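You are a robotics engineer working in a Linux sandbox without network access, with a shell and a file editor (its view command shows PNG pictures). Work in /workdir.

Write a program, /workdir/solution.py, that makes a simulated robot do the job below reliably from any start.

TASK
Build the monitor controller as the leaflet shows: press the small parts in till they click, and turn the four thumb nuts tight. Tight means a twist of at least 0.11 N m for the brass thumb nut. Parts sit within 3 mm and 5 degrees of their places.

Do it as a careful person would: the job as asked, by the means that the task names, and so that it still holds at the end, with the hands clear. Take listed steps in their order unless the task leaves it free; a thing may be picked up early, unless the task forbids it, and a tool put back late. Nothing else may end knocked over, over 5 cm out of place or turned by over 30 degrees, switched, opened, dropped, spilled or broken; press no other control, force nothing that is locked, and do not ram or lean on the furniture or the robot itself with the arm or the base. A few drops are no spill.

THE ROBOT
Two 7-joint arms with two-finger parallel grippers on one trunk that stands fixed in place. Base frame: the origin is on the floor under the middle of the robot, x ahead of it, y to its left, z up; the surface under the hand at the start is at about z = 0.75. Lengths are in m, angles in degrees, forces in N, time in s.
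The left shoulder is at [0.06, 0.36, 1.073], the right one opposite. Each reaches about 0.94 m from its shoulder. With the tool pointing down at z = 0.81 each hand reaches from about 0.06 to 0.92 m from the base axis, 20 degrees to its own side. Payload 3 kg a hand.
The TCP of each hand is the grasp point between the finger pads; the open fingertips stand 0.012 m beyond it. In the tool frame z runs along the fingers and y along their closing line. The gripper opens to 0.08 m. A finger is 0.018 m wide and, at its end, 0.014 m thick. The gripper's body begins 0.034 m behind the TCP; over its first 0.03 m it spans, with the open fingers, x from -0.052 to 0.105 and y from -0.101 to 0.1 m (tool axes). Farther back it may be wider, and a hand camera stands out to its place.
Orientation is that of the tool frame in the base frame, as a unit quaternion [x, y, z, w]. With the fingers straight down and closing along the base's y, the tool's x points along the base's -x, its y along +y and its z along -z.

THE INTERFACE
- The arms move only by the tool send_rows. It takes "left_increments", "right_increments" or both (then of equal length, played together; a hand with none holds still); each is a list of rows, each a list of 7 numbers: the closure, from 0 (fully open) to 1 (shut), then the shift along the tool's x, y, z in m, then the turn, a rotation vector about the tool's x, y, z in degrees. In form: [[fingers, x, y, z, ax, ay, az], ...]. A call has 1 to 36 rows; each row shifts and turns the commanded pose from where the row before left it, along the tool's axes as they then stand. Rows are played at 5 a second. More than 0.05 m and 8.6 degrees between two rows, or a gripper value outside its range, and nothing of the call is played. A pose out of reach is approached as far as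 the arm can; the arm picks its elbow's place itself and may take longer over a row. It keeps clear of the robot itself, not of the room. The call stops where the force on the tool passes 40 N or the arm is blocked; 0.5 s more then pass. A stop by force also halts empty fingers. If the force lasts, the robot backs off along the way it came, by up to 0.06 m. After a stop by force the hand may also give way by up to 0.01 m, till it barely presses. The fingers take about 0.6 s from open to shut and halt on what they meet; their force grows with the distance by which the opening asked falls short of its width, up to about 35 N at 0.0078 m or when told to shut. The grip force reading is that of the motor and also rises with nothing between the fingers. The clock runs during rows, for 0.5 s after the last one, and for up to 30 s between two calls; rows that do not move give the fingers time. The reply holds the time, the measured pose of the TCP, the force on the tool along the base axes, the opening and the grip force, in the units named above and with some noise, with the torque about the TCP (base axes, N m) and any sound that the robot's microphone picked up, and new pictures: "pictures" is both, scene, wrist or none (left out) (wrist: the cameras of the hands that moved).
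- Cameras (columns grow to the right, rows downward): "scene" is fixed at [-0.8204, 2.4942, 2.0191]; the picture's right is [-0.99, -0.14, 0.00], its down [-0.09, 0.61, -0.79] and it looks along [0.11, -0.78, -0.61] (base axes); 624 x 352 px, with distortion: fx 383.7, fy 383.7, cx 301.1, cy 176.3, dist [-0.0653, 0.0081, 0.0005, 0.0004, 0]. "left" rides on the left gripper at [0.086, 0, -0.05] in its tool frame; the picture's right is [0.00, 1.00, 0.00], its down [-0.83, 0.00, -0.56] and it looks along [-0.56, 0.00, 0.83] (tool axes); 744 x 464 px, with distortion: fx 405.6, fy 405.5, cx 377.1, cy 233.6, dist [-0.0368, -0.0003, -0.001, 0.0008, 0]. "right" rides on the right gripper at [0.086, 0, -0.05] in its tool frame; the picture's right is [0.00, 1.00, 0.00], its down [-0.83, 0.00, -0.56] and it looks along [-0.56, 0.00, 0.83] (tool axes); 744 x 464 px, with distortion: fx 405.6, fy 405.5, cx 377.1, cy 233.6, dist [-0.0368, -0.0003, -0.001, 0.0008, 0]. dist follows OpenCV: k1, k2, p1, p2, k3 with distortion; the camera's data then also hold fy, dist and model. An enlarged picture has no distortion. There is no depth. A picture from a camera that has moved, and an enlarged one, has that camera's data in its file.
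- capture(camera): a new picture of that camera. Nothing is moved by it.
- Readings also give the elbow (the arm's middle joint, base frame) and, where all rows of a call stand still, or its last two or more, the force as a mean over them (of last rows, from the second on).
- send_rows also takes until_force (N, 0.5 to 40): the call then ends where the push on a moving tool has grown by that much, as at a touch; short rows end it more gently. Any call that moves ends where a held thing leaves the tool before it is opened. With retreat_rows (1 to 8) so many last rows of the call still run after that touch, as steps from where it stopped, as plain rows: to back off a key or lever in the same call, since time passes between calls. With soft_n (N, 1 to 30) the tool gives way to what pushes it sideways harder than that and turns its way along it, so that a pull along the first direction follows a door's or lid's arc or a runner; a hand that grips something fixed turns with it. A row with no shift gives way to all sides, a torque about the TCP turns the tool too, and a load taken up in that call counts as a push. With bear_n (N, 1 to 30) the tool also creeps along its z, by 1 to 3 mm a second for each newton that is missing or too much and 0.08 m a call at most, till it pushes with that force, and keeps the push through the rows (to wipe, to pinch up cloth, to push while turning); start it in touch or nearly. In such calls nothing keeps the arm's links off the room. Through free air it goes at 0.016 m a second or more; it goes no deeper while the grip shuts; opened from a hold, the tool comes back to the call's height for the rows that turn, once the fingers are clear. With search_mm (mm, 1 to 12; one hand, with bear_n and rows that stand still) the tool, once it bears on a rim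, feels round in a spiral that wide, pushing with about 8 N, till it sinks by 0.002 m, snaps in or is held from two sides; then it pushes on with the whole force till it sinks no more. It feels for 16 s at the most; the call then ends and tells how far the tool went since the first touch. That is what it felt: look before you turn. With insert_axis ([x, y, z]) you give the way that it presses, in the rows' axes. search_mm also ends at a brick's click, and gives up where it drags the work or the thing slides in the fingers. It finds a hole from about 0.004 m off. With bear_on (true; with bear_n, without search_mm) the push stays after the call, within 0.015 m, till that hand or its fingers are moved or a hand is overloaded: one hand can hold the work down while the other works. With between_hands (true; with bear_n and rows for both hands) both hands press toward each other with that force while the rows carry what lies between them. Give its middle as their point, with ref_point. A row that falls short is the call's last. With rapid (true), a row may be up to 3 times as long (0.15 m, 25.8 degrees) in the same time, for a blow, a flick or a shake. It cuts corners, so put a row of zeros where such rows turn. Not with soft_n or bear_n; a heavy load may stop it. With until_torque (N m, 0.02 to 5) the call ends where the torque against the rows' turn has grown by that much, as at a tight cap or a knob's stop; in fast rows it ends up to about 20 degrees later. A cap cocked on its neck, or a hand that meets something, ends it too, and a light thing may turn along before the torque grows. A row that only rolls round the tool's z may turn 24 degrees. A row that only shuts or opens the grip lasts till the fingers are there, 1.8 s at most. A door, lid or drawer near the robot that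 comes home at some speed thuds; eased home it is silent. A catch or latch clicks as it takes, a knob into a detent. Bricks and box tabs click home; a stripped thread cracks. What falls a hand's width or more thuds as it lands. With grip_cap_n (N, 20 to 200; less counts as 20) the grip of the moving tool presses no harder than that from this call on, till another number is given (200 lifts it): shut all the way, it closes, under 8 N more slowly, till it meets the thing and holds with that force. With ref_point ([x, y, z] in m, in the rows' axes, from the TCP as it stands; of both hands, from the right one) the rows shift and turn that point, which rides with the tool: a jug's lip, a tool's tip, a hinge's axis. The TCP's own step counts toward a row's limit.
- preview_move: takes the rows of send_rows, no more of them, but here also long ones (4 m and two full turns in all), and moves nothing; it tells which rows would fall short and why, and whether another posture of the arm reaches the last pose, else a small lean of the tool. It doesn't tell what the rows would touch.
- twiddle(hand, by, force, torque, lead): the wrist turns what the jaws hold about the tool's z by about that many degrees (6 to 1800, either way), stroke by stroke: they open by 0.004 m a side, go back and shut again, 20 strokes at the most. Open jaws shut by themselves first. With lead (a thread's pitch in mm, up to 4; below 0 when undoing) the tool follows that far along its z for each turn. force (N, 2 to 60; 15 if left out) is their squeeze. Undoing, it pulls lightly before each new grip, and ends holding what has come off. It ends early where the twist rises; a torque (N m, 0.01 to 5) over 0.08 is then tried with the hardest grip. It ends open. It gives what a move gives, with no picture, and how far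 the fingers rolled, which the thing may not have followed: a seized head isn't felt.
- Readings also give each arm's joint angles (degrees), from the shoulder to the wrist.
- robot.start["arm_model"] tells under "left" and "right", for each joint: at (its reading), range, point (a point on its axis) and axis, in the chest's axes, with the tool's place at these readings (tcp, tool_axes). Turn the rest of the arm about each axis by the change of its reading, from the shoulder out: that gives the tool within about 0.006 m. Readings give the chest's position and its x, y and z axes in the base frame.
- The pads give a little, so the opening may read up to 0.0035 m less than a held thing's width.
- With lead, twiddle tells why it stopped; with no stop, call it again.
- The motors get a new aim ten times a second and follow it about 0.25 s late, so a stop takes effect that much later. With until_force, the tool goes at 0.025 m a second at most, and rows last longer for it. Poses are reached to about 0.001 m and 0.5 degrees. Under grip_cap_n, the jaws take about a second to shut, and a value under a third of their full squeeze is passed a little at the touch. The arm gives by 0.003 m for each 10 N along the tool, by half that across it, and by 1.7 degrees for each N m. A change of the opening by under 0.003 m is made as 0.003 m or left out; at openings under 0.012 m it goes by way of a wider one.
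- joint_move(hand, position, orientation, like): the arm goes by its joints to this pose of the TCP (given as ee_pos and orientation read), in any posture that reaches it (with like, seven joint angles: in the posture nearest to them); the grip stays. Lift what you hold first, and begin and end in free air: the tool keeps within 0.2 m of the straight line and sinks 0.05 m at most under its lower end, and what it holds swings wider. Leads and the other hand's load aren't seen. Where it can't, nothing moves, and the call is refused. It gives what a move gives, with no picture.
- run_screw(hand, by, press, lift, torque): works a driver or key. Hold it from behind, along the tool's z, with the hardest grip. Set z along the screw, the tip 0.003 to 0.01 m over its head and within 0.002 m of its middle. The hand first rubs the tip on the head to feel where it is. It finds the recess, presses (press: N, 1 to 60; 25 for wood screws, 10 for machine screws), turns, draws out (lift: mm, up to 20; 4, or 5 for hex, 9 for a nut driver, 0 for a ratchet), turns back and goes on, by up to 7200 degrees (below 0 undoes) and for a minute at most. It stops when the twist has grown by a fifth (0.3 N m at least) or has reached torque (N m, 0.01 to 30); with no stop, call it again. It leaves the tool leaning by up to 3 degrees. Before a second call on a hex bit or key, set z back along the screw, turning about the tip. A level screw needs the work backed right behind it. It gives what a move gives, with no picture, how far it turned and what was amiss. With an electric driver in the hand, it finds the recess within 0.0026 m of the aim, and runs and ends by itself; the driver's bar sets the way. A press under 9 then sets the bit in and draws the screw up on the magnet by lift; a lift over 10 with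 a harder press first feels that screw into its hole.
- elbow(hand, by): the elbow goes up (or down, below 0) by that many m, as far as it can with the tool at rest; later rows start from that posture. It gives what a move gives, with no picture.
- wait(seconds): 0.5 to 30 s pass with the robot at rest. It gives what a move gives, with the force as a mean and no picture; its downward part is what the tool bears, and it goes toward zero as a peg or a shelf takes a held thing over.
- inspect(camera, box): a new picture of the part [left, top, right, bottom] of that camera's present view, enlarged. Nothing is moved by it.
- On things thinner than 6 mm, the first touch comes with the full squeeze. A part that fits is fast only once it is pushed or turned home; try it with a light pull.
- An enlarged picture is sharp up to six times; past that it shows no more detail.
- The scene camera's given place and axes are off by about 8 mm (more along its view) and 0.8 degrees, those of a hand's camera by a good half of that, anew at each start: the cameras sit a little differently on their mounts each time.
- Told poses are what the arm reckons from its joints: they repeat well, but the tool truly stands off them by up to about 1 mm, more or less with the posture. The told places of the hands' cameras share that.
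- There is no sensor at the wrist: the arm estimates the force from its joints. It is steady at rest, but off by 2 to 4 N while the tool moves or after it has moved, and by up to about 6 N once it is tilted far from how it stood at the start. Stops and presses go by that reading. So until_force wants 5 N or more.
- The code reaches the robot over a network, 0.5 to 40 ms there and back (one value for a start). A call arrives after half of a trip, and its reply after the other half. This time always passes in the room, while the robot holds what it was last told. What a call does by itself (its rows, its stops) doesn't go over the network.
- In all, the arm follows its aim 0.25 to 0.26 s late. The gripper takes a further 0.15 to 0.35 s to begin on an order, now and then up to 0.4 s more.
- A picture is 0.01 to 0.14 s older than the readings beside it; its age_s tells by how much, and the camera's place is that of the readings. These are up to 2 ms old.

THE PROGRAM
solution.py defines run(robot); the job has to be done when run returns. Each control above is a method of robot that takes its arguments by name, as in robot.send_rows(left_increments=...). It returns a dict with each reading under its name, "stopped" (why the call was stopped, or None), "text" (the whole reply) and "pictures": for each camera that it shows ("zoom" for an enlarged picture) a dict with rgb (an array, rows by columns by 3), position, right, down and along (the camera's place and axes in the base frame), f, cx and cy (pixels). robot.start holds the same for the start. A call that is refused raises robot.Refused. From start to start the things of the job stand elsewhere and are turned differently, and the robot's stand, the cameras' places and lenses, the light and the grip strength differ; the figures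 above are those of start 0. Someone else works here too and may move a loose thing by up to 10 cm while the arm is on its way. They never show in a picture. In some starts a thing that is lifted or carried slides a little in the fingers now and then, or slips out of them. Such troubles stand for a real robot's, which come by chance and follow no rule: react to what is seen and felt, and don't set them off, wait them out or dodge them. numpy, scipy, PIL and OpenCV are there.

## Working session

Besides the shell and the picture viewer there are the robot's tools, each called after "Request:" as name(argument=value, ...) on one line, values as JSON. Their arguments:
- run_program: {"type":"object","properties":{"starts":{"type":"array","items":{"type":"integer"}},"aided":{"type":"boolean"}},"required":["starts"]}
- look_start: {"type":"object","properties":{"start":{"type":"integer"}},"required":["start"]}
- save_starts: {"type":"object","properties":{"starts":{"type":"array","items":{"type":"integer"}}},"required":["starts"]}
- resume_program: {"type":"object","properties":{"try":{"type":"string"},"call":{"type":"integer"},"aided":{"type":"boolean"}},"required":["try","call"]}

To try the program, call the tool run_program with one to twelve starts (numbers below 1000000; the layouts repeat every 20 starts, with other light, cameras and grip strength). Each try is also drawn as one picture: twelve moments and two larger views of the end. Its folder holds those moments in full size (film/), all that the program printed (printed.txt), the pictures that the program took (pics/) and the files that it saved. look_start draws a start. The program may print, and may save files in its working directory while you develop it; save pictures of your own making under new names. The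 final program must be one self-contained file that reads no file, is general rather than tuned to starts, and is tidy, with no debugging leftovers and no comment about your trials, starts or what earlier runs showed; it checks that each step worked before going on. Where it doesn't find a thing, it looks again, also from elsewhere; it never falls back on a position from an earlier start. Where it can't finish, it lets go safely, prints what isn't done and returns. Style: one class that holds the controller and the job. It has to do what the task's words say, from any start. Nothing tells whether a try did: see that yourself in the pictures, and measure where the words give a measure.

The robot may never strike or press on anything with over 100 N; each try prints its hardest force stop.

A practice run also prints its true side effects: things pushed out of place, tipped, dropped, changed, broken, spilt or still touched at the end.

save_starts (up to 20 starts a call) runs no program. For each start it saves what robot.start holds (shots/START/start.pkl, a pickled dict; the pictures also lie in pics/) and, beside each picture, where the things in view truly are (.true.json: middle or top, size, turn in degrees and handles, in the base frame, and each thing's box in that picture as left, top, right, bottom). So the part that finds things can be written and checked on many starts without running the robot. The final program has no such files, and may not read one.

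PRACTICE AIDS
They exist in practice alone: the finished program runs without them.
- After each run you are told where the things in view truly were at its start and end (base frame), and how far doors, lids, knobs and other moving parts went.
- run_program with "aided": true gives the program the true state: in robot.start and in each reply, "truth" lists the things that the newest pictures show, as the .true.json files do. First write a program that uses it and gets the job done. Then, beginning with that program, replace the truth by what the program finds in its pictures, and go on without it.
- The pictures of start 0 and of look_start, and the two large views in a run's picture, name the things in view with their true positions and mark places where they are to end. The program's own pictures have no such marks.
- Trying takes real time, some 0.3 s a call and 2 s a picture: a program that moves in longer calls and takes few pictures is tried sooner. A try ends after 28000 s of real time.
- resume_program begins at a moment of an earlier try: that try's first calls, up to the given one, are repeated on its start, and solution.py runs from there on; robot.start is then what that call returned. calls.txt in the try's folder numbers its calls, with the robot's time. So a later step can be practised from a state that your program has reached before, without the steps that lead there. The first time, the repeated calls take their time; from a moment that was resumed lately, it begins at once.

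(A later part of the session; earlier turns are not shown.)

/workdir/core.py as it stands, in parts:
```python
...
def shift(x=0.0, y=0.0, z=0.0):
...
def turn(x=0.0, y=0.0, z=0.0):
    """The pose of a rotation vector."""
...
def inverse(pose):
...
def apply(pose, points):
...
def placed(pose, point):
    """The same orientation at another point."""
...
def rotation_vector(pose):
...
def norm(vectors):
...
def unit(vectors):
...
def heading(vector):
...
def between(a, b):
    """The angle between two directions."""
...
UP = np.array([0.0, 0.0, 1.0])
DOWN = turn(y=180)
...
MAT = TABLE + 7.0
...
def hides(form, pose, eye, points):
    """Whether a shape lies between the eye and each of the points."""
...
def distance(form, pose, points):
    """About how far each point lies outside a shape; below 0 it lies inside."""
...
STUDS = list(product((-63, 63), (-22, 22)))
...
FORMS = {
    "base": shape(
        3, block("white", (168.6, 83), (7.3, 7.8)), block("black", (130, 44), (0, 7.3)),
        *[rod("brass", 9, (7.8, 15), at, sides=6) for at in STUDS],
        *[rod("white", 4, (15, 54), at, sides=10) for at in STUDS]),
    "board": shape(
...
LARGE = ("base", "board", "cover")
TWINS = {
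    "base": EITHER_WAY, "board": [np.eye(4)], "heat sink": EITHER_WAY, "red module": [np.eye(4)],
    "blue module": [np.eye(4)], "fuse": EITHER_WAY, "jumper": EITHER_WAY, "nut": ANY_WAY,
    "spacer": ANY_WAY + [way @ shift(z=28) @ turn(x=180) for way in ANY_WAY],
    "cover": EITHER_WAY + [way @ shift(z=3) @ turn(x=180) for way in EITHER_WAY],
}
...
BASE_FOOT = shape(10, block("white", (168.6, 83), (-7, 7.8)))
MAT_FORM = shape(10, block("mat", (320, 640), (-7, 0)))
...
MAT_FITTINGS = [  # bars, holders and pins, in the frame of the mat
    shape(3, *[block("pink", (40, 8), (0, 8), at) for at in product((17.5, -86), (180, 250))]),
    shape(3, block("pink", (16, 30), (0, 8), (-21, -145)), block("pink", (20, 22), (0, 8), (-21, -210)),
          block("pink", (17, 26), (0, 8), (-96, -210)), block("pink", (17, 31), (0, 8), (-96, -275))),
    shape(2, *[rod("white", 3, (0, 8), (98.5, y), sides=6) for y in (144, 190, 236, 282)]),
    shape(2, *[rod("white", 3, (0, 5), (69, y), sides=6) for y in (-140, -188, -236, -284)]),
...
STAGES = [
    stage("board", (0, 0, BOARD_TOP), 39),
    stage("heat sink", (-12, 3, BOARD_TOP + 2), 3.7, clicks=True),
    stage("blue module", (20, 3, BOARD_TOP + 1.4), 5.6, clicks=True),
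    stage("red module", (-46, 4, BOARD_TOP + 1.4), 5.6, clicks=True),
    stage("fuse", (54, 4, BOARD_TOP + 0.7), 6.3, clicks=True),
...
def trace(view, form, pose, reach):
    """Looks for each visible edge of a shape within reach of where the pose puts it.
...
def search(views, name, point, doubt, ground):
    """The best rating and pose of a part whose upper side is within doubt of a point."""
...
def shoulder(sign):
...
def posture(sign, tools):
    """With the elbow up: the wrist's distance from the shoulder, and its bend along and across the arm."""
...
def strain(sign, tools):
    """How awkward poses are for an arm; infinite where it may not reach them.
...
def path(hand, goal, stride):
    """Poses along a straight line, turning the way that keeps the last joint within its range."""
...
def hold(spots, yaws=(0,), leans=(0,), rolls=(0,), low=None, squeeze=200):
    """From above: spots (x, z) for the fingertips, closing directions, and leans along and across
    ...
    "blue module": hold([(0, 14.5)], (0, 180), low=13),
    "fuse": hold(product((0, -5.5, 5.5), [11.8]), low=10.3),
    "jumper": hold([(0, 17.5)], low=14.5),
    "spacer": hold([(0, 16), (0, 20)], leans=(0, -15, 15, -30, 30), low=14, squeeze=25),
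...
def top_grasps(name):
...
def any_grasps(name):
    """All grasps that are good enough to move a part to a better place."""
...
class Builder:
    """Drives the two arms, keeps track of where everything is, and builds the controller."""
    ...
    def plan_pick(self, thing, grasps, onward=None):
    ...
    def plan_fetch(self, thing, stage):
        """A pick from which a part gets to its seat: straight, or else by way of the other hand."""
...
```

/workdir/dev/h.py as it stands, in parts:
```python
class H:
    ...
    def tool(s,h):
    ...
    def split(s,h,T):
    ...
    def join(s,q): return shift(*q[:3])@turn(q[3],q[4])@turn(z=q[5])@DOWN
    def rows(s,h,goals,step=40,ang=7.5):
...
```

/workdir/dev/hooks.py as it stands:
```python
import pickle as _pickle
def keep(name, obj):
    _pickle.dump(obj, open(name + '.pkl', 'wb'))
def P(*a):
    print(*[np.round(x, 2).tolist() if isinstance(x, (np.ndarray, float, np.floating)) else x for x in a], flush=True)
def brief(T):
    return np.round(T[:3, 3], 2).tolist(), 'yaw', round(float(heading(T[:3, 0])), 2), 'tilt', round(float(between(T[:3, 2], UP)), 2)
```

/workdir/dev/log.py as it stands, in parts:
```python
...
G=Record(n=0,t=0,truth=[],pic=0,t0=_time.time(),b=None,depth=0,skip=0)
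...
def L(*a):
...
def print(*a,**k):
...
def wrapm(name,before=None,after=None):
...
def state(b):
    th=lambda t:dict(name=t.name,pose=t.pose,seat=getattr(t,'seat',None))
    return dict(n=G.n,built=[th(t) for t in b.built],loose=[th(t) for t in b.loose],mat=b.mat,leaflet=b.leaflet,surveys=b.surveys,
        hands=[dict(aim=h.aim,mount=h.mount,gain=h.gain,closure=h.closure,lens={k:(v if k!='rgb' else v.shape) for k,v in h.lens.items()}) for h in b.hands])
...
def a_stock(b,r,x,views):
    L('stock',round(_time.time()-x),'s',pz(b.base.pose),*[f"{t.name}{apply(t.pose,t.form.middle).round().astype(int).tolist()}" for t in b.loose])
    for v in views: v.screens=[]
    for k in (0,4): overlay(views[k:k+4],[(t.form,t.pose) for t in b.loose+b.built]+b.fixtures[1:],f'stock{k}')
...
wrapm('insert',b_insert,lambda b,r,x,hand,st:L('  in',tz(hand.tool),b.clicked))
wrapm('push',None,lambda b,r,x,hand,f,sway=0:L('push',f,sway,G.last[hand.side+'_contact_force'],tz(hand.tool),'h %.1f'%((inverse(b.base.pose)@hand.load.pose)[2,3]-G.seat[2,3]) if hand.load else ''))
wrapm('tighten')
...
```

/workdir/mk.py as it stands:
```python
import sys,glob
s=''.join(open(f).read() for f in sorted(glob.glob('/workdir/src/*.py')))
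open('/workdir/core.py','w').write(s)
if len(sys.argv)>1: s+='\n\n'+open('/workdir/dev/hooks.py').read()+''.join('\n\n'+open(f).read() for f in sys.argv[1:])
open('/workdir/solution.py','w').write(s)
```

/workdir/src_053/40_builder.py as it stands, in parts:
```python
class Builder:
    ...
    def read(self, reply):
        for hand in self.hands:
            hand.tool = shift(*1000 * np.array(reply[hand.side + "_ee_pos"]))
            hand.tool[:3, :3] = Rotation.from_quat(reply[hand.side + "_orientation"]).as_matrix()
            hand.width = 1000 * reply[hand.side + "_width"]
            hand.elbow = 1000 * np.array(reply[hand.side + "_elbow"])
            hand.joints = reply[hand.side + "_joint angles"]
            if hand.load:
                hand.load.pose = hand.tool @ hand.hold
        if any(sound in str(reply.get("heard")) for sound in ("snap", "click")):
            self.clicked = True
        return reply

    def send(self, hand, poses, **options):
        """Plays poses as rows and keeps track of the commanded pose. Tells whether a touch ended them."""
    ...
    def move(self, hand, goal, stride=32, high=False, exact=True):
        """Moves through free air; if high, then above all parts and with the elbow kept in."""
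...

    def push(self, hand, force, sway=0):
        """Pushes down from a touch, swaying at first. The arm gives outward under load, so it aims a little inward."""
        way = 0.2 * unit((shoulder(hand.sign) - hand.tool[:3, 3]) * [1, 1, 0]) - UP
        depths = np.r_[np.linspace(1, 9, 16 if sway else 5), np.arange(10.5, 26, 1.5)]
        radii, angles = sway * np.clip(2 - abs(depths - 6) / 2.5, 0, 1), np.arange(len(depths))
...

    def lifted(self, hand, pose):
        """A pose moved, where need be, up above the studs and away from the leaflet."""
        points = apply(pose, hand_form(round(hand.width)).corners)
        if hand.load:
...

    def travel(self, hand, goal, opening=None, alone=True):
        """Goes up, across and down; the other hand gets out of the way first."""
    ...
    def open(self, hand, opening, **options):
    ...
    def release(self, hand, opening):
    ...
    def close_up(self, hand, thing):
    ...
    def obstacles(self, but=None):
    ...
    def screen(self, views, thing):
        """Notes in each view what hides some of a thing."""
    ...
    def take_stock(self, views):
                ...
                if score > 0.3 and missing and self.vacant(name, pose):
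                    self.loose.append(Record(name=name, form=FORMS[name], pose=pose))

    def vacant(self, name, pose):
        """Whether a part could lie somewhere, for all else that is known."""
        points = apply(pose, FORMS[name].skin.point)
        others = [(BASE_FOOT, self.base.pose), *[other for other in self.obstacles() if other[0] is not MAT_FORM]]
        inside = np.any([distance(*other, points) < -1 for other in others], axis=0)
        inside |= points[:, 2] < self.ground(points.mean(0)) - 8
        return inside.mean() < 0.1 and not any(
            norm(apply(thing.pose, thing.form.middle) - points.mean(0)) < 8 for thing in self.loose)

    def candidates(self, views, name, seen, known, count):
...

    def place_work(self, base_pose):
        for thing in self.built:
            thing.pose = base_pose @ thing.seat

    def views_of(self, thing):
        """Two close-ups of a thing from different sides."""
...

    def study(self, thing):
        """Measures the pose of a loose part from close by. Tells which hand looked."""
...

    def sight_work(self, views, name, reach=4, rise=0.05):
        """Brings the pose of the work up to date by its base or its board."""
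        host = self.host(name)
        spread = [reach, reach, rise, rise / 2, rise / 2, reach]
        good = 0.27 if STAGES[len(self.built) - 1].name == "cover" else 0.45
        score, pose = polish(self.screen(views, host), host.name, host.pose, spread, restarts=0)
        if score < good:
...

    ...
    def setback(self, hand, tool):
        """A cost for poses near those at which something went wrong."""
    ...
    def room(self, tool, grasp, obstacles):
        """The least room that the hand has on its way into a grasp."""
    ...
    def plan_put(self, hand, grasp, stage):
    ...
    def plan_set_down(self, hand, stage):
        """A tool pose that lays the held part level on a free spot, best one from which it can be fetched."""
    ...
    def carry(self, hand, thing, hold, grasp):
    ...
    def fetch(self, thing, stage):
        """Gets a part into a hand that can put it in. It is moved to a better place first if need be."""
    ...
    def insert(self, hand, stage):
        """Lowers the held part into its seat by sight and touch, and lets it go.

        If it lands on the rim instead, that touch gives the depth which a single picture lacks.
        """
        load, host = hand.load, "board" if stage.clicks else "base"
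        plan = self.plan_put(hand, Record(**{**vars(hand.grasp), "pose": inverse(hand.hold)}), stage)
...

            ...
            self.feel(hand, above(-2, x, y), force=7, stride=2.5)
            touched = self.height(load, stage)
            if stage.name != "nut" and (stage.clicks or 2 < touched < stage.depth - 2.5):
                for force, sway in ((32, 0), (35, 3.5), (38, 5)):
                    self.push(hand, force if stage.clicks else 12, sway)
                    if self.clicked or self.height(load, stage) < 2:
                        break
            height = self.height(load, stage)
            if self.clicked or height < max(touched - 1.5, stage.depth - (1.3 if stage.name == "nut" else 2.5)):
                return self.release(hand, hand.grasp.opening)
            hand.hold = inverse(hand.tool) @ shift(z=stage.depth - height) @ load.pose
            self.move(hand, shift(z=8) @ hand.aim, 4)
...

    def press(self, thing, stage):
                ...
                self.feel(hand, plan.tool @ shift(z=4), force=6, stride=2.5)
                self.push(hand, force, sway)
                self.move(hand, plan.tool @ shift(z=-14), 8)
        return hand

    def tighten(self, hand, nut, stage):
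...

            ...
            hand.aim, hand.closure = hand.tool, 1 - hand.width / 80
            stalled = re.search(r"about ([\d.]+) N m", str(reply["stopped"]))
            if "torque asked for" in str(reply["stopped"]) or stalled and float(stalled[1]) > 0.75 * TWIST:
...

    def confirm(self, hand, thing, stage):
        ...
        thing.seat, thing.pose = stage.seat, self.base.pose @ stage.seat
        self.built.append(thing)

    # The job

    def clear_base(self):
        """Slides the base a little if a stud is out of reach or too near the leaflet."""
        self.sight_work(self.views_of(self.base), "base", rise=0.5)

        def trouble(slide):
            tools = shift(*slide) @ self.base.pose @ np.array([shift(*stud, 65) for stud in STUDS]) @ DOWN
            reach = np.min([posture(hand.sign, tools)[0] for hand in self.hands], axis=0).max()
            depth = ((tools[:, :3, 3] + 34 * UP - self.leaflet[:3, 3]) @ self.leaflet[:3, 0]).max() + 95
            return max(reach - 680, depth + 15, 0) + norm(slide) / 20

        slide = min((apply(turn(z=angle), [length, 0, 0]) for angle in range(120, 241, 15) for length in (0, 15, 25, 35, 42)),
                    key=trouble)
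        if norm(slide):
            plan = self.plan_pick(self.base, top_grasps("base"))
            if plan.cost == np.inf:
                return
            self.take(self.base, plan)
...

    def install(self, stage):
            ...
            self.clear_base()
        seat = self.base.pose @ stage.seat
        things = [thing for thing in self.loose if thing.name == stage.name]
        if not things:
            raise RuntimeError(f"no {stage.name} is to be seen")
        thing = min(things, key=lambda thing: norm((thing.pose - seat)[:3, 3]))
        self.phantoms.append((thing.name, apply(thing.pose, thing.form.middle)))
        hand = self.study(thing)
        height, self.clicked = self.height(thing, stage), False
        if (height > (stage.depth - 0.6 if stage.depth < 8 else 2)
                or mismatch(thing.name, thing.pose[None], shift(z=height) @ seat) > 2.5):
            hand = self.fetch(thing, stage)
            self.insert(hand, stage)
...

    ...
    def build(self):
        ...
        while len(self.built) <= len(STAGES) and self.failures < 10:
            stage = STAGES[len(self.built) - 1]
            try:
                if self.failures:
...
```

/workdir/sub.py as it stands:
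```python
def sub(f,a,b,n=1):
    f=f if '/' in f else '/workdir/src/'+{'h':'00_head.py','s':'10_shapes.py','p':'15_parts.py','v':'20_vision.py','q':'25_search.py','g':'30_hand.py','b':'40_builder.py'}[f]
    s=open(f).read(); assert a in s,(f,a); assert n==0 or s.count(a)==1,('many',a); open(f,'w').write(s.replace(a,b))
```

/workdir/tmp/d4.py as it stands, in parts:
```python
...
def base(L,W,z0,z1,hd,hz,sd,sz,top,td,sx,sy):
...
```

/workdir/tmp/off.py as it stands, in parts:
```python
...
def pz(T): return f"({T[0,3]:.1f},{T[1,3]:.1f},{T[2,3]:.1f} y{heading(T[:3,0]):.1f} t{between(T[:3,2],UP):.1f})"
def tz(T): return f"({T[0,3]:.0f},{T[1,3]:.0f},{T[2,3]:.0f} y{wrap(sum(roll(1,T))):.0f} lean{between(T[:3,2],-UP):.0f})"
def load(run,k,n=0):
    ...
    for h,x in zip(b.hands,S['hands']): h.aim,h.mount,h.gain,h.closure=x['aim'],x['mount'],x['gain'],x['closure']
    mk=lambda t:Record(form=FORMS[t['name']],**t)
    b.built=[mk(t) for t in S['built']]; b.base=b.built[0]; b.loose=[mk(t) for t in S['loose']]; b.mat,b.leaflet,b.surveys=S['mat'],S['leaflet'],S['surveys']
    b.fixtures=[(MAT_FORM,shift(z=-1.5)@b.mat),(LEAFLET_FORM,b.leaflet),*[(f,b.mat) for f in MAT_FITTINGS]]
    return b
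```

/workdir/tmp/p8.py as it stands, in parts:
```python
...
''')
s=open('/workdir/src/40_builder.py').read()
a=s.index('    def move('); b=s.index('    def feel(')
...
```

View /workdir/tmp/v.png

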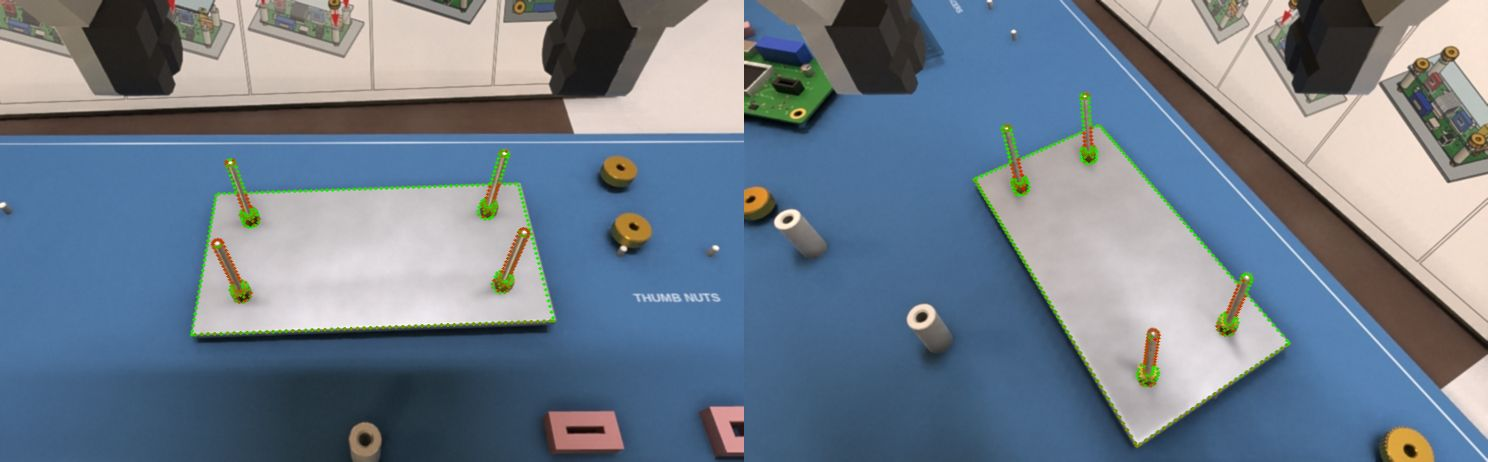

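```bash
cd /workdir && cat > tmp/e1.py <<'E'
import sys; sys.path.insert(0,'/workdir')
from sub import sub
sub('b','''            hand.joints = reply[hand.side + "_joint angles"]
''','''            hand.joints = reply[hand.side + "_joint angles"]
            hand.force = norm(reply[hand.side + "_contact_force"])
''')
old=open('/workdir/src/40_builder.py').read()
a=old.index('    def push(self'); z=old.index('    def lifted(')
sub('b',old[a:z],'''    def push(self, hand, force, travel, sway=0):
        """Pushes down from a touch, swaying at first, till it clicks, has gone so far or bears so hard.

        The arm gives outward under load, so it aims a little inward.
        """
        start, lowest = hand.aim, hand.tool[2, 3] - travel
        way = 0.2 * unit((shoulder(hand.sign) - hand.tool[:3, 3]) * [1, 1, 0]) - UP
        for depths in np.arange(2, 56).reshape(-1, 6) / 2:
            radii = sway * np.clip(2 - abs(depths - 6) / 2.5, 0, 1)
            poses = [shift(*depth * way) @ start @ shift(radius * np.cos(2 * depth), 0.6 * radius * np.sin(2 * depth))
                     for depth, radius in zip(depths, radii)]
            stopped = self.send(hand, poses + poses[-1:], until_force=max(force - hand.force, 5))
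            if stopped or self.clicked or hand.tool[2, 3] < lowest or hand.force > force - 3:
                break
        self.send(hand, [placed(start, hand.tool[:3, 3] + 1.2 * UP * self.clicked)] * 2)

''')
sub('b','''Record(name=name, form=FORMS[name], pose=pose))

    def vacant(self, name, pose):
        """Whether a part could lie somewhere, for all else that is known."""
        points = apply(pose, FORMS[name].skin.point)
''','''Record(name=name, form=FORMS[name], pose=pose, score=score))

    def vacant(self, name, pose):
        """Whether a part could lie somewhere, for all else that is known."""
        points, stage = apply(pose, FORMS[name].skin.point), self.stage()
        rivals = self.loose + [thing for thing in self.built if thing.name == name]
        if any(norm(apply(thing.pose, thing.form.middle) - points.mean(0)) < 8 for thing in rivals):
            return False
        if name == stage.name and self.at_seat(pose, stage):
            return True
''')
sub('b','''        return inside.mean() < 0.1 and not any(
            norm(apply(thing.pose, thing.form.middle) - points.mean(0)) < 8 for thing in self.loose)
''','''        return inside.mean() < 0.1
''')
sub('b','''    def place_work(self, base_pose):
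        for thing in self.built:
            thing.pose = base_pose @ thing.seat
''','''    def stage(self):
        return STAGES[len(self.built) - 1]

    def at_seat(self, pose, stage):
        """Whether a part is about upright and at least partly in its seat."""
        twins = inverse(self.base.pose @ stage.seat) @ pose @ np.array(TWINS[stage.name])
        feet, ends = twins[:, :3, 3], np.minimum(twins[:, 0, 0], twins[:, 2, 2])
        return ((norm(feet[:, :2]) < 3) & (abs(feet[:, 2] - 1) < min(stage.depth, 7) - 1) & (ends > 0.9)).any()

    def place_work(self, base_pose):
        """Notes where the work is; its base stands level on the mat."""
        for thing in self.built:
            thing.pose = shift(*base_pose[:2, 3], MAT) @ turn(z=heading(base_pose[:3, 0])) @ thing.seat
''')
sub('b','''    def sight_work(self, views, name, reach=4, rise=0.05):''','''    def sight_work(self, views, name, reach=4):''')
sub('b','''        spread = [reach, reach, rise, rise / 2, rise / 2, reach]
        good = 0.27 if STAGES[len(self.built) - 1].name == "cover" else 0.45
''','''        spread = [reach, reach, 0.05, 0.03, 0.03, reach]
        good = 0.28 if self.stage().name in ("cover", "nut") else 0.45
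''')
sub('b','''            touched = self.height(load, stage)
            if stage.name != "nut" and (stage.clicks or 2 < touched < stage.depth - 2.5):
                for force, sway in ((32, 0), (35, 3.5), (38, 5)):
                    self.push(hand, force if stage.clicks else 12, sway)
                    if self.clicked or self.height(load, stage) < 2:
                        break
            height = self.height(load, stage)
            if self.clicked or height < max(touched - 1.5, stage.depth - (1.3 if stage.name == "nut" else 2.5)):
                return self.release(hand, hand.grasp.opening)
''','''            touched = height = self.height(load, stage)
            if stage.name == "nut":
                if touched > stage.depth - 0.8:
                    self.push(hand, 12, 1.5, sway=2.5)
                return self.release(hand, hand.grasp.opening)
            for force, sway in ((32, 0), (35, 3.5), (38, 5)):
                if not self.clicked and (stage.clicks or 2 < height < stage.depth - 2.5):
                    self.push(hand, force if stage.clicks else 12, max(height, 2), sway)
                    height = self.height(load, stage)
                    if height < min(2, touched - 2):
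                        break
            if self.clicked or height < max(touched - 1.5, stage.depth - 2.5):
                return self.release(hand, hand.grasp.opening)
''')
sub('b','''        If it lands on the rim instead, that touch gives the depth which a single picture lacks.
''','''        If it lands on the rim instead, that touch gives the depth which a single picture lacks.
        A nut isn't lifted again, for its thread may have caught.
''')
sub('b','''                self.push(hand, force, sway)
                self.move(hand, plan.tool @ shift(z=-14), 8)''','''                self.push(hand, force, 12, sway)
                self.move(hand, plan.tool @ shift(z=-14), 8)''')
sub('b','''            stalled = re.search(''','''            if "hold nothing" in str(reply["stopped"]):
                raise RuntimeError("the nut has come off its stud")
            stalled = re.search(''')
sub('b','''        self.built.append(thing)
''','''        self.built.append(thing)
        self.clicked = False
''')
old=open('/workdir/src/40_builder.py').read()
a=old.index('    def clear_base(self'); z=old.index('        if norm(slide):')
sub('b',old[a:z],'''    def clear_base(self):
        """Slides the base a little if it rests on a pin, or if a stud is out of reach or too near the leaflet."""
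        self.sight_work(self.views_of(self.base), "base")
        fittings = apply(self.mat, np.vstack([form.frame for form in MAT_FITTINGS]))

        def trouble(slide):
            pose = shift(*slide) @ self.base.pose
            tools = pose @ np.array([shift(*stud, 65) for stud in STUDS]) @ DOWN
            reach = np.min([posture(hand.sign, tools)[0] for hand in self.hands], axis=0).max()
            depth = ((tools[:, :3, 3] + 34 * UP - self.leaflet[:3, 3]) @ self.leaflet[:3, 0]).max() + 95
            propped = distance(BASE_FOOT, pose, fittings).min() < (5 if norm(slide) else 0.5)
            return max(reach - 680, depth + 15, 0) + 15 * propped + norm(slide) / 20

        slides = product(range(0, 360, 15), (0, 15, 25, 35, 42))
        slide = min((apply(turn(z=angle), [length, 0, 0]) for angle, length in slides), key=trouble)
''')
old=open('/workdir/src/40_builder.py').read()
a=old.index('        seat = self.base.pose @ stage.seat\n        things'); z=old.index('            hand = self.fetch(thing, stage)')
sub('b',old[a:z],'''        things = [thing for thing in self.loose if thing.name == stage.name]
        if not things:
            raise RuntimeError(f"no {stage.name} is to be seen")
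        thing = max(things, key=lambda thing: thing.score + self.at_seat(thing.pose, stage))
        self.phantoms.append((thing.name, apply(thing.pose, thing.form.middle)))
        hand = self.study(thing)
        self.clicked &= self.at_seat(thing.pose, stage) and self.height(thing, stage) < 1.8
        if not self.at_seat(thing.pose, stage) or stage.clicks and not self.clicked and self.failures == 5:
''')
sub('b','''            stage = STAGES[len(self.built) - 1]
            try:''','''            stage = self.stage()
            try:''')
sub('g','''"fuse": hold(product((0, -5.5, 5.5), [11.8]), low=10.3),''','''"fuse": hold(product((-3, 3), [13]), leans=(-8, 8), low=10.3),''')
sub('g','''hold([(0, 17.5)], low=14.5)''','''hold([(0, 18)], low=14.5)''')
E
python3 tmp/e1.py && python3 - <<'E'
import re
s=open('/workdir/dev/log.py').read()
s=s.replace("lambda b,r,x,hand,f,sway=0:L('push',f,sway,","lambda b,r,x,hand,f,t,sway=0:L('push',f,sway,'calls',G.n-x,").replace("wrapm('push',None,","wrapm('push',lambda *a,**k:G.n,")
s=s.replace("seat=getattr(t,'seat',None))","seat=getattr(t,'seat',None),score=getattr(t,'score',.5))")
s=s.replace("mk=lambda t:Record(form=FORMS[t['name']],**t)","mk=lambda t:Record(form=FORMS[t['name']],**{'score':.5,**t})")
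s=s.replace('''f"{t.name}{apply(t.pose,t.form.middle).round().astype(int).tolist()}"''','''f"{t.name}{apply(t.pose,t.form.middle).round().astype(int).tolist()}{t.score:.2f}".replace(' ','')''')
s=s.replace("    b.fixtures=[(MAT_FORM","    b.place_work(b.base.pose)\n    b.fixtures=[(MAT_FORM")
open('/workdir/dev/log.py','w').write(s)
s=open('/workdir/tmp/off.py').read()
s=s.replace("mk=lambda t:Record(form=FORMS[t['name']],**t)","mk=lambda t:Record(form=FORMS[t['name']],**{'score':.5,**t})").replace("    b.fixtures=[(MAT_FORM","    b.place_work(b.base.pose)\n    b.fixtures=[(MAT_FORM")
open('/workdir/tmp/off.py','w').write(s)
E
python3 mk.py && cd tmp && cat > t1.py <<'E'
from off import *
import os
for run in sorted(glob.glob('/workdir/runs/04[57]_*')+glob.glob('/workdir/runs/053_*')):
    run=run.split('/')[-1]
    if not glob.glob(f'/workdir/runs/{run}/s01_*'): continue
    b=load(run,1); fittings = apply(b.mat, np.vstack([form.frame for form in MAT_FITTINGS]))
    def trouble(slide):
        pose = shift(*slide) @ b.base.pose
        tools = pose @ np.array([shift(*stud, 65) for stud in STUDS]) @ DOWN
        reach = np.min([posture(hand.sign, tools)[0] for hand in b.hands], axis=0).max()
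        depth = ((tools[:, :3, 3] + 34 * UP - b.leaflet[:3, 3]) @ b.leaflet[:3, 0]).max() + 95
        propped = distance(BASE_FOOT, pose, fittings).min() < (5 if norm(slide) else 0.5)
        return max(reach - 680, depth + 15, 0) + 15 * propped + norm(slide) / 20
    slides = product(range(0, 360, 15), (0, 15, 25, 35, 42))
    slide = min((apply(turn(z=angle), [length, 0, 0]) for angle, length in slides), key=trouble)
    print(run[8:],int(run[9:])%20,round(distance(BASE_FOOT,b.base.pose,fittings).min(),1),slide[:2].round(),round(trouble(np.zeros(3)),1),round(trouble(slide),1),end=' | ')
b=load('053_start55',5)
for h in b.hands:
  for g in top_grasps('fuse'):
    p=b.plan_put(h,g,STAGES[4]); print(h.side,round(p.cost,1),g.touch,round(b.room(p.tool,g,b.obstacles()),1) if p.cost<99 else '')
E
python3 t1.py
```

```text
t0 0 45.7 [0. 0.] 0.0 0.0 | t1 1 25.3 [-7. 13.] 1.3 0.7 | t2 2 47.3 [0. 0.] 0.0 0.0 | t3 3 42.8 [0. 0.] 0.0 0.0 | t4 4 45.4 [0. 0.] 0.0 0.0 | t5 5 54.6 [0. 0.] 0.0 0.0 | t6 6 46.8 [0. 0.] 0.0 0.0 | t8 8 -2.3 [-7. 13.] 15.0 0.7 | t9 9 41.0 [0. 0.] 0.0 0.0 | t11 11 16.8 [0. 0.] 0.0 0.0 | t12 12 67.1 [0. 0.] 0.0 0.0 | t17 17 19.4 [0. 0.] 0.0 0.0 | t18 18 43.6 [0. 0.] 0.0 0.0 | t19 19 19.5 [0. 0.] 0.0 0.0 | t24 4 45.6 [0. 0.] 0.0 0.0 | t40 0 45.9 [0. 0.] 0.0 0.0 | t41 1 25.3 [0. 0.] 0.0 0.0 | t42 2 47.1 [0. 0.] 0.0 0.0 | t43 3 43.1 [0. 0.] 0.0 0.0 | t51 11 16.7 [0. 0.] 0.0 0.0 | t53 13 45.2 [0. 0.] 0.0 0.0 | t54 14 49.7 [-7. 13.] 4.0 0.7 | t55 15 56.2 [-18.  18.] 21.3 1.2 | t56 16 94.7 [-41.  11.] 51.8 12.2 | t59 19 19.0 [0. 0.] 0.0 0.0 | left 3.3 52 1.1
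left inf 58 
left inf 58 
left 5.5 52 1.1
right inf 52 
right inf 58 
right inf 58 
right inf 52 
```

```bash
cd /workdir && cat > tmp/e1.py <<'E'
import sys; sys.path.insert(0,'/workdir')
from sub import sub
sub('b','''        feet, ends = twins[:, :3, 3], np.minimum(twins[:, 0, 0], twins[:, 2, 2])
        return ((norm(feet[:, :2]) < 3) & (abs(feet[:, 2] - 1) < min(stage.depth, 7) - 1) & (ends > 0.9)).any()
''','''        highest = stage.depth - 0.6 if stage.depth < 8 else 2.5
        return any(norm(twin[:2, 3]) < 3 and -3 < twin[2, 3] < highest and twin.trace() > 3.8 for twin in twins)
''')
sub('b',''' or stage.clicks and not self.clicked and self.failures == 5:''',':')
E
python3 tmp/e1.py; python3 mk.py; grep -n "nut 1[2-5] sim\|!!" runs/053_start56/log.txt | cut -c1-110 | head -24; cd tmp; cat > t1.py <<'E'
from off import *
b=load('053_start56',12)
print([(t.name,apply(t.pose,t.form.middle).round(),between(t.pose[:3,2],UP).round()) for t in b.loose]); print(pz(b.mat),pz(b.leaflet))
for t in b.loose:
    t0=time.time(); p=b.plan_fetch(t,STAGES[11]); q=b.plan_pick(t,any_grasps('nut')); print(p.cost,q.cost, q.cost<99 and (q.hand.side,tz(q.tool),q.grasp.touch,posture(q.hand.sign,q.tool)),time.time()-t0)
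E
python3 t1.py
```

```text
59: 219 !! Trouble with the red module: the red module has moved
205: 660 ===== nut 12 sim 883.5 real 1061
206: 660 !! Trouble with the nut: the nut is out of reach
208: 692 ===== nut 12 sim 921.4 real 1107
209: 692 !! Trouble with the nut: the nut is out of reach
211: 716 ===== nut 12 sim 960.7 real 1182
212: 716 !! Trouble with the nut: the nut is out of reach
214: 743 ===== nut 12 sim 1010.3 real 1244
234: 788 ===== nut 13 sim 1218.2 real 1565
242: 809 !! Trouble with the nut: stopped in row 6 (right hand): the held thing left the tool; the commanded p
244: 839 ===== nut 13 sim 1280.1 real 1628
265: 885 ===== nut 14 sim 1495.8 real 2035
282: 943 !! Trouble with the nut: the base has moved
286: 979 ===== nut 14 sim 1617.7 real 2158
290: 995 !! Trouble with the nut: the fingers shut to 13.8 mm on the nut
292:1022 ===== nut 14 sim 1708.1 real 2290
296:1043 !! Trouble with the nut: the fingers shut to 0.0 mm on the nut
298:1072 ===== nut 14 sim 1808.4 real 2461
320:1118 !! Trouble with the nut: the base has moved
322:1147 ===== nut 14 sim 2065.0 real 2816
331:1172 !! Trouble with the nut: the base has moved
333:1200 ===== nut 14 sim 2160.9 real 2923
343:1225 ===== nut 15 sim 2223.6 real 2985
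345:1233 !! Trouble with the nut: the nut isn't where it was seen
[('nut', array([ 633., -207.,  763.]), np.float64(0.0)), ('nut', array([ 772., -165.,  763.]), np.float64(0.0)), ('nut', array([ 672., -188.,  763.]), np.float64(0.0)), ('nut', array([872., -11., 755.]), np.float64(0.0))]
(699.1,94.1,757.0 y-0.1 t0.0) (898.4,96.7,750.2 y0.1 t27.1)
3.4386997746661807 1.026249489223064 ('right', '(638,-204,774 y36 lean0)', np.int64(36), (np.float64(518.9537580819377), np.float64(28.844564907373623), np.float64(-0.06321115598569829))) 3.2207610607147217
3.7189529853166947 1.1987148334871902 ('right', '(773,-163,775 y54 lean15)', np.int64(34), (np.float64(623.4613530164833), np.float64(28.953791153715905), np.float64(9.643653967509694))) 1.5110998153686523
3.3811055595642276 1.0000071236891888 ('right', '(670,-193,774 y61 lean0)', np.int64(36), (np.float64(551.8472643987434), np.float64(32.70453640239166), np.float64(-0.07163495373971239))) 1.6072826385498047
inf inf False 1.5658934116363525
```

```bash
cd /workdir && python3 - <<'E'
import json,glob
for s in (16,1,18):
  seen=set()
  for f in glob.glob(f'shots/{s}/pics/*.true.json'):
    d=json.load(open(f)); d=d if isinstance(d,list) else d.get('things',d)
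    for t in d:
        if 'nut' in t['name'] or 'blue kit' in t['name'] or 'leaf' in t['name']:
            k=(t['name'],str(t['centre']))
            if k not in seen: seen.add(k); print(s,t['name'],t.get('centre'),t.get('yaw'),t.get('tilt'))
E
sed -n 234,244p runs/053_start56/log.txt | cut -c1-220; ls runs/053_start56/*stock4* | head -3; python3 - <<'E'
import cv2,glob
f=sorted(glob.glob('/workdir/runs/053_start56/*stock4*'))
a=cv2.imread(f[0]); print(a.shape,f[0]); cv2.imwrite('/workdir/tmp/v.png',cv2.resize(a[:,744:1488],None,fx=2,fy=2,interpolation=cv2.INTER_CUBIC))
E
```

```text
16 brass thumb nut [0.868, -0.009, 0.758] 88.0 90
16 brass thumb nut [0.771, -0.164, 0.763] -174.0 0
16 brass thumb nut [0.633, -0.206, 0.763] -119.0 0
16 brass thumb nut [0.672, -0.187, 0.763] -123.0 0
1 brass thumb nut [0.478, -0.02, 0.758] 91.0 90
1 brass thumb nut [0.51, -0.185, 0.763] 117.0 0
1 brass thumb nut [0.578, -0.145, 0.763] 117.0 0
1 brass thumb nut [0.656, -0.243, 0.763] 81.0 0
18 brass thumb nut [0.628, -0.098, 0.763] 139.0 0
18 brass thumb nut [0.711, -0.117, 0.763] 150.0 0
18 blue kit board [0.599, 0.088, 0.758] -91.0 0
18 leaflet [0.888, 0.095, 0.883] -90.0 0
 788 ===== nut 13 sim 1218.2 real 1565
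 798 study nut 0.62 (771.3,-164.1,758.3 y-4.9 t2.6) moved [-0.1, -0.0, -0.0] [-0.3, 0.3, 0.1] truth[-0.5, 0.0, -1.0] y-174.0 t0
 798 take nut right (772,-164,774 y61 lean3) cost 5.4 touch 24 room 6.0
 802 take nut 0.68 (771.4,-163.7,757.1 y121.3 t2.5) moved [0.1, 0.5, 0.1] [0.0, -0.0, 0.0] truth[-0.6, -0.5, 0.1] y-174.0 t0
 805   held 17.0 of 18.5 miss [-0.3, 0.0, -0.0]
 807 sight_load nut 0.65 (771.7,-163.1,782.3 y61.3 t1.8) moved [-0.3, -0.0, -0.4] [0.2, -1.1, 0.0] truth[-0.9, 0.0, -0.0] y-175.0 t0
 807 insert right width 17.0
 809 STOP send_rows stopped in row 6 (right hand): the held thing left the tool; the commanded pose is now the measured one
 809 !! Trouble with the nut: stopped in row 6 (right hand): the held thing left the tool; the commanded pose is now the measured one
 839 stock 19 s (721.0,109.7,758.6 y-2.4 t0.1) nut[633, -207, 764] nut[701, -53, 762] nut[854, 504, 759]
 839 ===== nut 13 sim 1280.1 real 1628
runs/053_start56/o0033_stock4.jpg
runs/053_start56/o0076_stock4.jpg
runs/053_start56/o0249_stock4.jpg
(462, 2976, 3) /workdir/runs/053_start56/o0033_stock4.jpg
```

View /workdir/tmp/v.png

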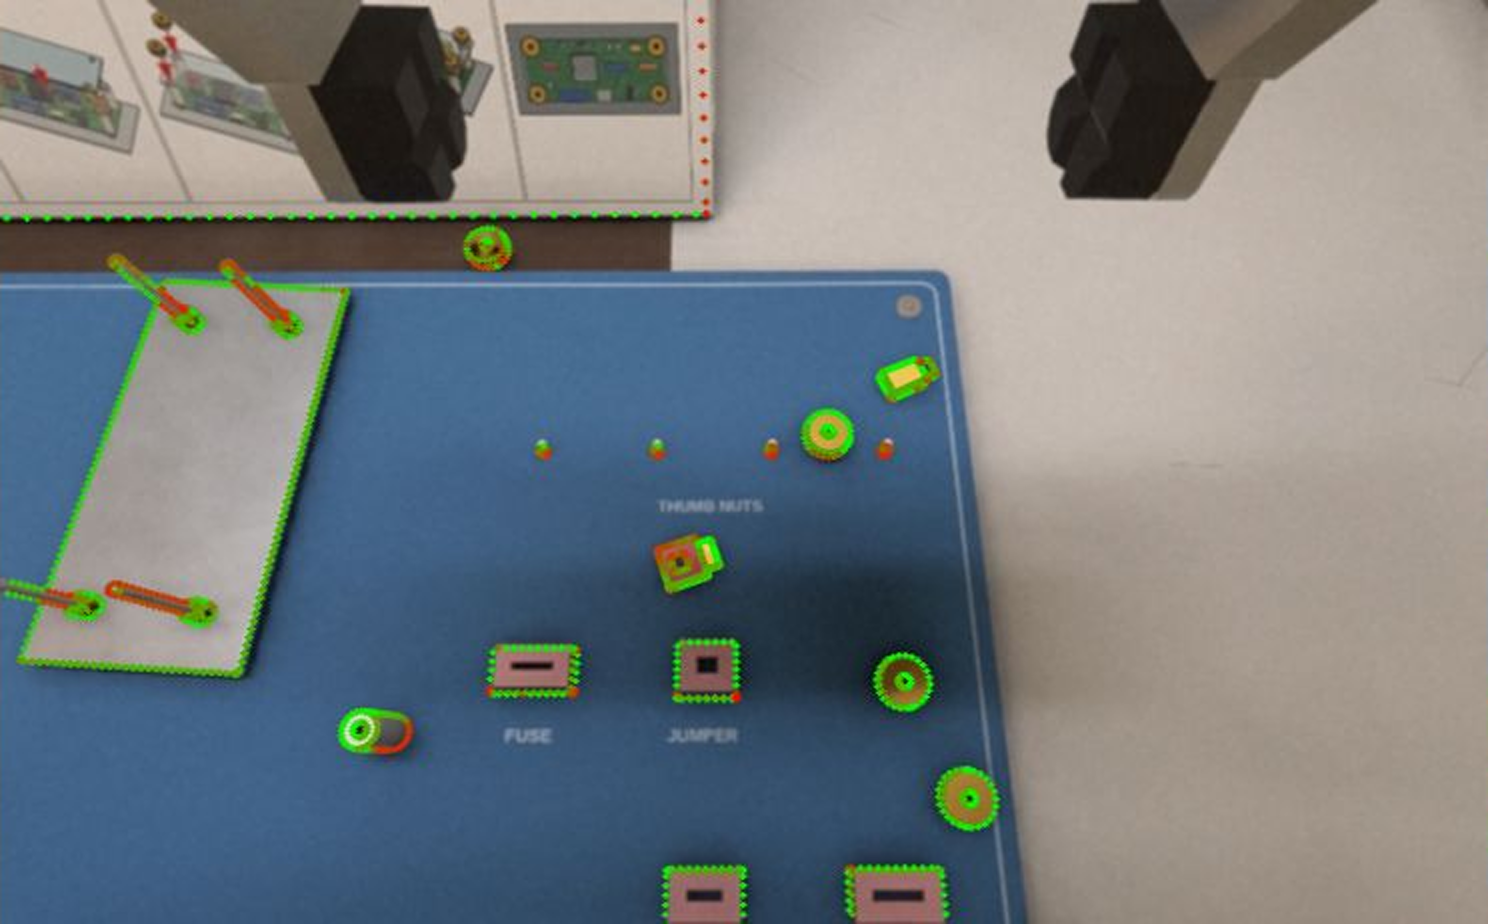

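```bash
cd /workdir && cat > tmp/e1.py <<'E'
import sys; sys.path.insert(0,'/workdir')
from sub import sub
old=open('/workdir/src/40_builder.py').read()
a=old.index('    def views_of('); z=old.index('    def study(')
sub('b',old[a:z],'''    def plan_views(self, thing):
        """The hands and tool poses for two clear views of a thing from different sides."""
        middle, points = apply(thing.pose, thing.form.middle), apply(thing.pose, thing.form.skin.point[::8])
        blockers, options = [other for other in self.obstacles(thing) if other[0] is not FORMS["cover"]], []
        nearest = 240 if thing.name in LARGE else 190
        for hand, yaw, lean, farther in product(self.hands, range(-180, 180, 30), (-28, -15, 0, 12), (0, 80)):
            tool = turn(z=yaw) @ turn(y=lean) @ DOWN
            eye = tool @ hand.mount
            tool = self.lifted(hand, placed(tool, middle - eye[:3, 2] * (nearest + farther) - eye[:3, 3]))
            eye = tool @ hand.mount
            ray = middle - eye[:3, 3]
            cost = strain(hand.sign, tool) + self.setback(hand, tool) + between(ray, eye[:3, 2]) / 10
            if cost < 9:
                hidden = np.any([hides(*other, eye[:3, 3], points) for other in blockers], axis=0).mean()
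                cost += 4 * hidden + abs(yaw) / 120 + farther / 80 + (lean < -20)
                options.append(Record(cost=cost, hand=hand, tool=tool, ray=ray))
        options.sort(key=lambda option: option.cost)
        pairs = [(a, b) for a, b in combinations(options[:40], 2) if between(a.ray, b.ray) > 27]
        if not pairs:
            raise RuntimeError(f"the {thing.name} is out of reach")
        return min(pairs, key=lambda pair: pair[0].cost + pair[1].cost + 2 * (pair[0].hand is not pair[1].hand))

    def views_of(self, thing):
        views = []
        for option in self.plan_views(thing):
            self.travel(option.hand, option.tool, opening=80)
            views.append(self.close_up(option.hand, thing))
        return self.screen(views, thing)

''')
E
python3 tmp/e1.py; python3 mk.py; cd tmp; cat > t1.py <<'E'
from off import *
b=load('053_start56',12)
t=b.loose[3]; t.pose=shift(868,-9,759.2)@turn(z=-2)@turn(y=90)@shift(*-t.form.middle)
for t in b.loose[::-1][:2]:
    t0=time.time(); print([(o.hand.side,tz(o.tool),round(float(o.cost),1),norm(o.ray).round()) for o in b.plan_views(t)],time.time()-t0)
t=b.loose[3]
p=b.plan_fetch(t,STAGES[11]); q=b.plan_pick(t,any_grasps('nut')); print(p.cost,p.straight,p.cost<99 and tz(p.tool),q.cost, q.cost<99 and (q.hand.side,tz(q.tool),q.grasp.touch,posture(q.hand.sign,q.tool),b.room(q.tool,q.grasp,b.obstacles(t))),time.time()-t0)
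h=q.hand; b.carry(h,t,inverse(q.grasp.pose),q.grasp); h.width=q.grasp.width; h.tool=q.tool
g=b.plan_set_down(h,STAGES[11]); print(tz(g),pz(g@h.hold))
t.pose=g@h.hold; h.load=None; p=b.plan_fetch(t,STAGES[11]); print(p.cost,p.straight)
E
python3 t1.py
```

```text
[('right', '(764,-13,910 y0 lean15)', 1.7, np.float64(270.0)), ('right', '(814,-44,847 y30 lean28)', 2.0, np.float64(191.0))] 0.08077335357666016
[('right', '(656,-191,869 y0 lean0)', 0.2, np.float64(190.0)), ('right', '(667,-204,869 y60 lean0)', 0.5, np.float64(190.0))] 0.14122772216796875
inf False False inf False 2.972055196762085Traceback (most recent call last):
  File "/workdir/tmp/t1.py", line 8, in <module>
    h=q.hand; b.carry(h,t,inverse(q.grasp.pose),q.grasp); h.width=q.grasp.width; h.tool=q.tool
      ^^^^^^
AttributeError: 'types.SimpleNamespace' object has no attribute 'hand'
```

```bash
cd /workdir/tmp; cat > t1.py <<'E'
from off import *
b=load('053_start56',12)
t=b.loose[3]; t.pose=shift(868,-9,759.2)@turn(z=-2)@turn(y=90)@shift(*-t.form.middle)
poses=t.pose@np.array(TWINS['nut']); rows=[]
for h in b.hands:
  for g in any_grasps('nut'):
    T=poses@g.approach; c=strain(h.sign,T)
    for ci,Ti in zip(c,T):
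        if ci<np.inf: rows.append((ci+g.cost,h,g,Ti))
rows.sort(key=lambda r:r[0]); print(len(rows),len(any_grasps('nut')))
obs=b.obstacles(t); out=[]
for c,h,g,T in rows[:1500]:
    rooms=[b.room(T,g,[o]) for o in obs[:2]]+[b.room(T,g,[]),b.room(T,g,obs[2:])]
    out.append((min(rooms),c,h.side,tz(T),g.touch,g.width,np.round(rooms,1),np.round(posture(h.sign,T))))
out.sort(key=lambda o:-o[0])
for o in out[:12]: print(round(o[0],1),round(o[1],1),*o[2:])
E
python3 t1.py
```

```text
156 4992
-1.0 7.6 right (861,-10,766 y-177 lean46) 14 18.5 [-1. -1. -1. -1.] [702.   2.  -7.]
-1.0 7.6 right (861,-10,766 y-177 lean46) 14 18.5 [-1. -1. -1. -1.] [702.   2.  -7.]
-1.7 8.3 right (852,-8,761 y178 lean45) 10 9.0 [-1.7 -1.7 -1.7 -1.7] [700.   7. -19.]
-1.7 8.3 right (852,-8,761 y178 lean45) 10 9.0 [-1.7 -1.7 -1.7 -1.7] [700.   7. -19.]
-3.1 7.3 right (853,-8,760 y178 lean45) 17 9.0 [-3.1 -3.1 -3.1 -3.1] [702.   8. -19.]
-3.1 7.3 right (853,-8,760 y178 lean45) 17 9.0 [-3.1 -3.1 -3.1 -3.1] [702.   8. -19.]
-3.5 6.8 right (861,-11,766 y172 lean47) 14 18.5 [-3.5 -3.5 -3.5 -3.5] [702.   1.  -8.]
-3.5 6.8 right (861,-11,766 y172 lean47) 14 18.5 [-3.5 -3.5 -3.5 -3.5] [702.   1.  -8.]
-3.9 9.0 right (852,-9,762 y-171 lean44) 10 9.0 [-3.9 -3.9 -3.9 -3.9] [700.   8. -18.]
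-3.9 9.0 right (852,-9,762 y-171 lean44) 10 9.0 [-3.9 -3.9 -3.9 -3.9] [700.   8. -18.]
-4.9 7.6 right (857,-10,762 y-177 lean46) 15 18.5 [-4.9 -4.9 -4.9 -4.9] [700.   1.  -7.]
-4.9 7.6 right (857,-10,762 y-177 lean46) 15 18.5 [-4.9 -4.9 -4.9 -4.9] [700.   1.  -7.]
```

```bash
cd /workdir && cat > dev/x2.py <<'E'
def run(robot):
    b=Builder(robot); h=b.hands[1]; b.hands[0].gain=h.gain=1
    def pose(x,y,z,lean,head): return shift(x,y,z)@turn(z=head)@turn(y=-lean)@turn(z=180)@DOWN
    b.move(h,pose(700,-150,950,0,15)); b.move(h,pose(780,-50,880,45,15),exact=False)
    out=[]
    for lean,head in ((45,17),(45,0),(38,17),(52,17)):
        for x in (860,864,868,872,876):
            T=pose(x,-10,766,lean,head); S=inverse(h.aim)@T
            r=robot.preview_move(right_increments=[[0,*(S[:3,3]/1000),*rotation_vector(S)]])
            out.append(f"{lean} {head} {x} model {posture(-1,T)[0]:.0f} "+r['text'].replace('\n',' ')[:150])
    open('log.txt','w').write('\n'.join(out))
E
python3 mk.py dev/x2.py
```

```text
(no output)
```

Request:
run_program(starts=[16], aided=true)

```text
start 16: the program ran to its end; ended at 9 s after 22 calls; force stops 0; side effects: none; picture: runs/056_start16/film.png
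truly, at the start (base frame, m): steel controller base middle [0.762, 0.096, 0.784], turned 177.0 degrees; green controller board middle [0.566, 0.322, 0.768], turned -59.0 degrees; white spacer middle [0.663, 0.319, 0.771], turned -159.0 degrees; white spacer middle [0.676, 0.457, 0.764], turned 37.0 degrees; white spacer middle [0.655, 0.001, 0.771], turned 170.0 degrees; white spacer middle [0.67, 0.203, 0.771], turned -5.0 degrees; clear cover middle [0.716, 0.31, 0.767], turned -90.0 degrees; black heat sink middle [0.53, 0.207, 0.763], turned 10.0 degrees; red firmware module middle [0.719, -0.107, 0.76], turned -161.0 degrees; blue audio module middle [0.565, -0.125, 0.76], turned 47.0 degrees; orange fuse middle [0.541, -0.055, 0.76], turned -46.0 degrees; yellow voltage jumper middle [0.8, -0.201, 0.761], turned -159.0 degrees; brass thumb nut middle [0.868, -0.009, 0.758], turned 88.0 degrees; brass thumb nut middle [0.771, -0.164, 0.763], turned -174.0 degrees; brass thumb nut middle [0.633, -0.206, 0.763], turned -119.0 degrees; brass thumb nut middle [0.672, -0.187, 0.763], turned -123.0 degrees
truly, at the end (base frame, m): steel controller base middle [0.762, 0.096, 0.784], turned 177.0 degrees; green controller board middle [0.566, 0.322, 0.768], turned -59.0 degrees; white spacer middle [0.663, 0.319, 0.771], turned -159.0 degrees; white spacer middle [0.676, 0.457, 0.764], turned 37.0 degrees; white spacer middle [0.67, 0.203, 0.771], turned -5.0 degrees; clear cover middle [0.716, 0.31, 0.767], turned -90.0 degrees; black heat sink middle [0.53, 0.207, 0.763], turned 10.0 degrees; yellow voltage jumper middle [0.8, -0.201, 0.761], turned -159.0 degrees; brass thumb nut middle [0.868, -0.009, 0.758], turned 88.0 degrees; blue kit board middle [0.698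, 0.095, 0.758], turned -90.0 degrees; leaflet middle [0.988, 0.095, 0.883], turned -90.0 degrees
```

```bash
cd /workdir && cat $(ls -d runs/*_start16 | tail -1)/log.txt | cut -c1-150
```

```text
45 17 860 model 701 every row is in reach
45 17 864 model 705 every row is in reach
45 17 868 model 708 every row is in reach
45 17 872 model 712 every row is in reach
45 17 876 model 715 every row is in reach
45 0 860 model 705 every row is in reach
45 0 864 model 708 every row is in reach
45 0 868 model 711 every row is in reach
45 0 872 model 715 every row is in reach
45 0 876 model 718 every row is in reach
38 17 860 model 705 every row is in reach
38 17 864 model 709 every row is in reach
38 17 868 model 712 every row is in reach
38 17 872 model 716 every row is in reach
38 17 876 model 719 every row is in reach
52 17 860 model 701 every row is in reach
52 17 864 model 705 every row is in reach
52 17 868 model 708 every row is in reach
52 17 872 model 712 every row is in reach
52 17 876 model 715 every row is in reach
```

```bash
cd /workdir && cat > dev/x2.py <<'E'
def run(robot):
    b=Builder(robot); h=b.hands[1]; b.hands[0].gain=h.gain=1
    def pose(x,y,z,lean,head): return shift(x,y,z)@turn(z=head)@turn(y=-lean)@turn(z=180)@DOWN
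    b.move(h,pose(700,-150,950,0,15)); b.move(h,pose(780,-50,880,45,15),exact=False)
    out=[]
    for lean,head in ((45,0),(30,0),(15,20),(0,20)):
        x0=next(x for x in range(700,900) if posture(-1,pose(x,-10,800,lean,head))[0]>698)
        b.move(h,pose(x0-30,-10,830,lean,head),exact=False)
        for x in range(x0,x0+36,5):
            T=pose(x,-10,800,lean,head)
            try: b.move(h,T,3,exact=False)
            except RuntimeError as e: out.append(str(e)[:100])
            E=inverse(h.tool)@T; err=norm(E[:3,3])
            out.append(f"{lean} {head} {x} model {posture(-1,T)[0]:.0f} err {err:.1f} {norm(rotation_vector(E)):.1f} {h.joints}")
            if err>3: break
    open('log.txt','w').write('\n'.join(out))
E
python3 mk.py dev/x2.py
```

```text
(no output)
```

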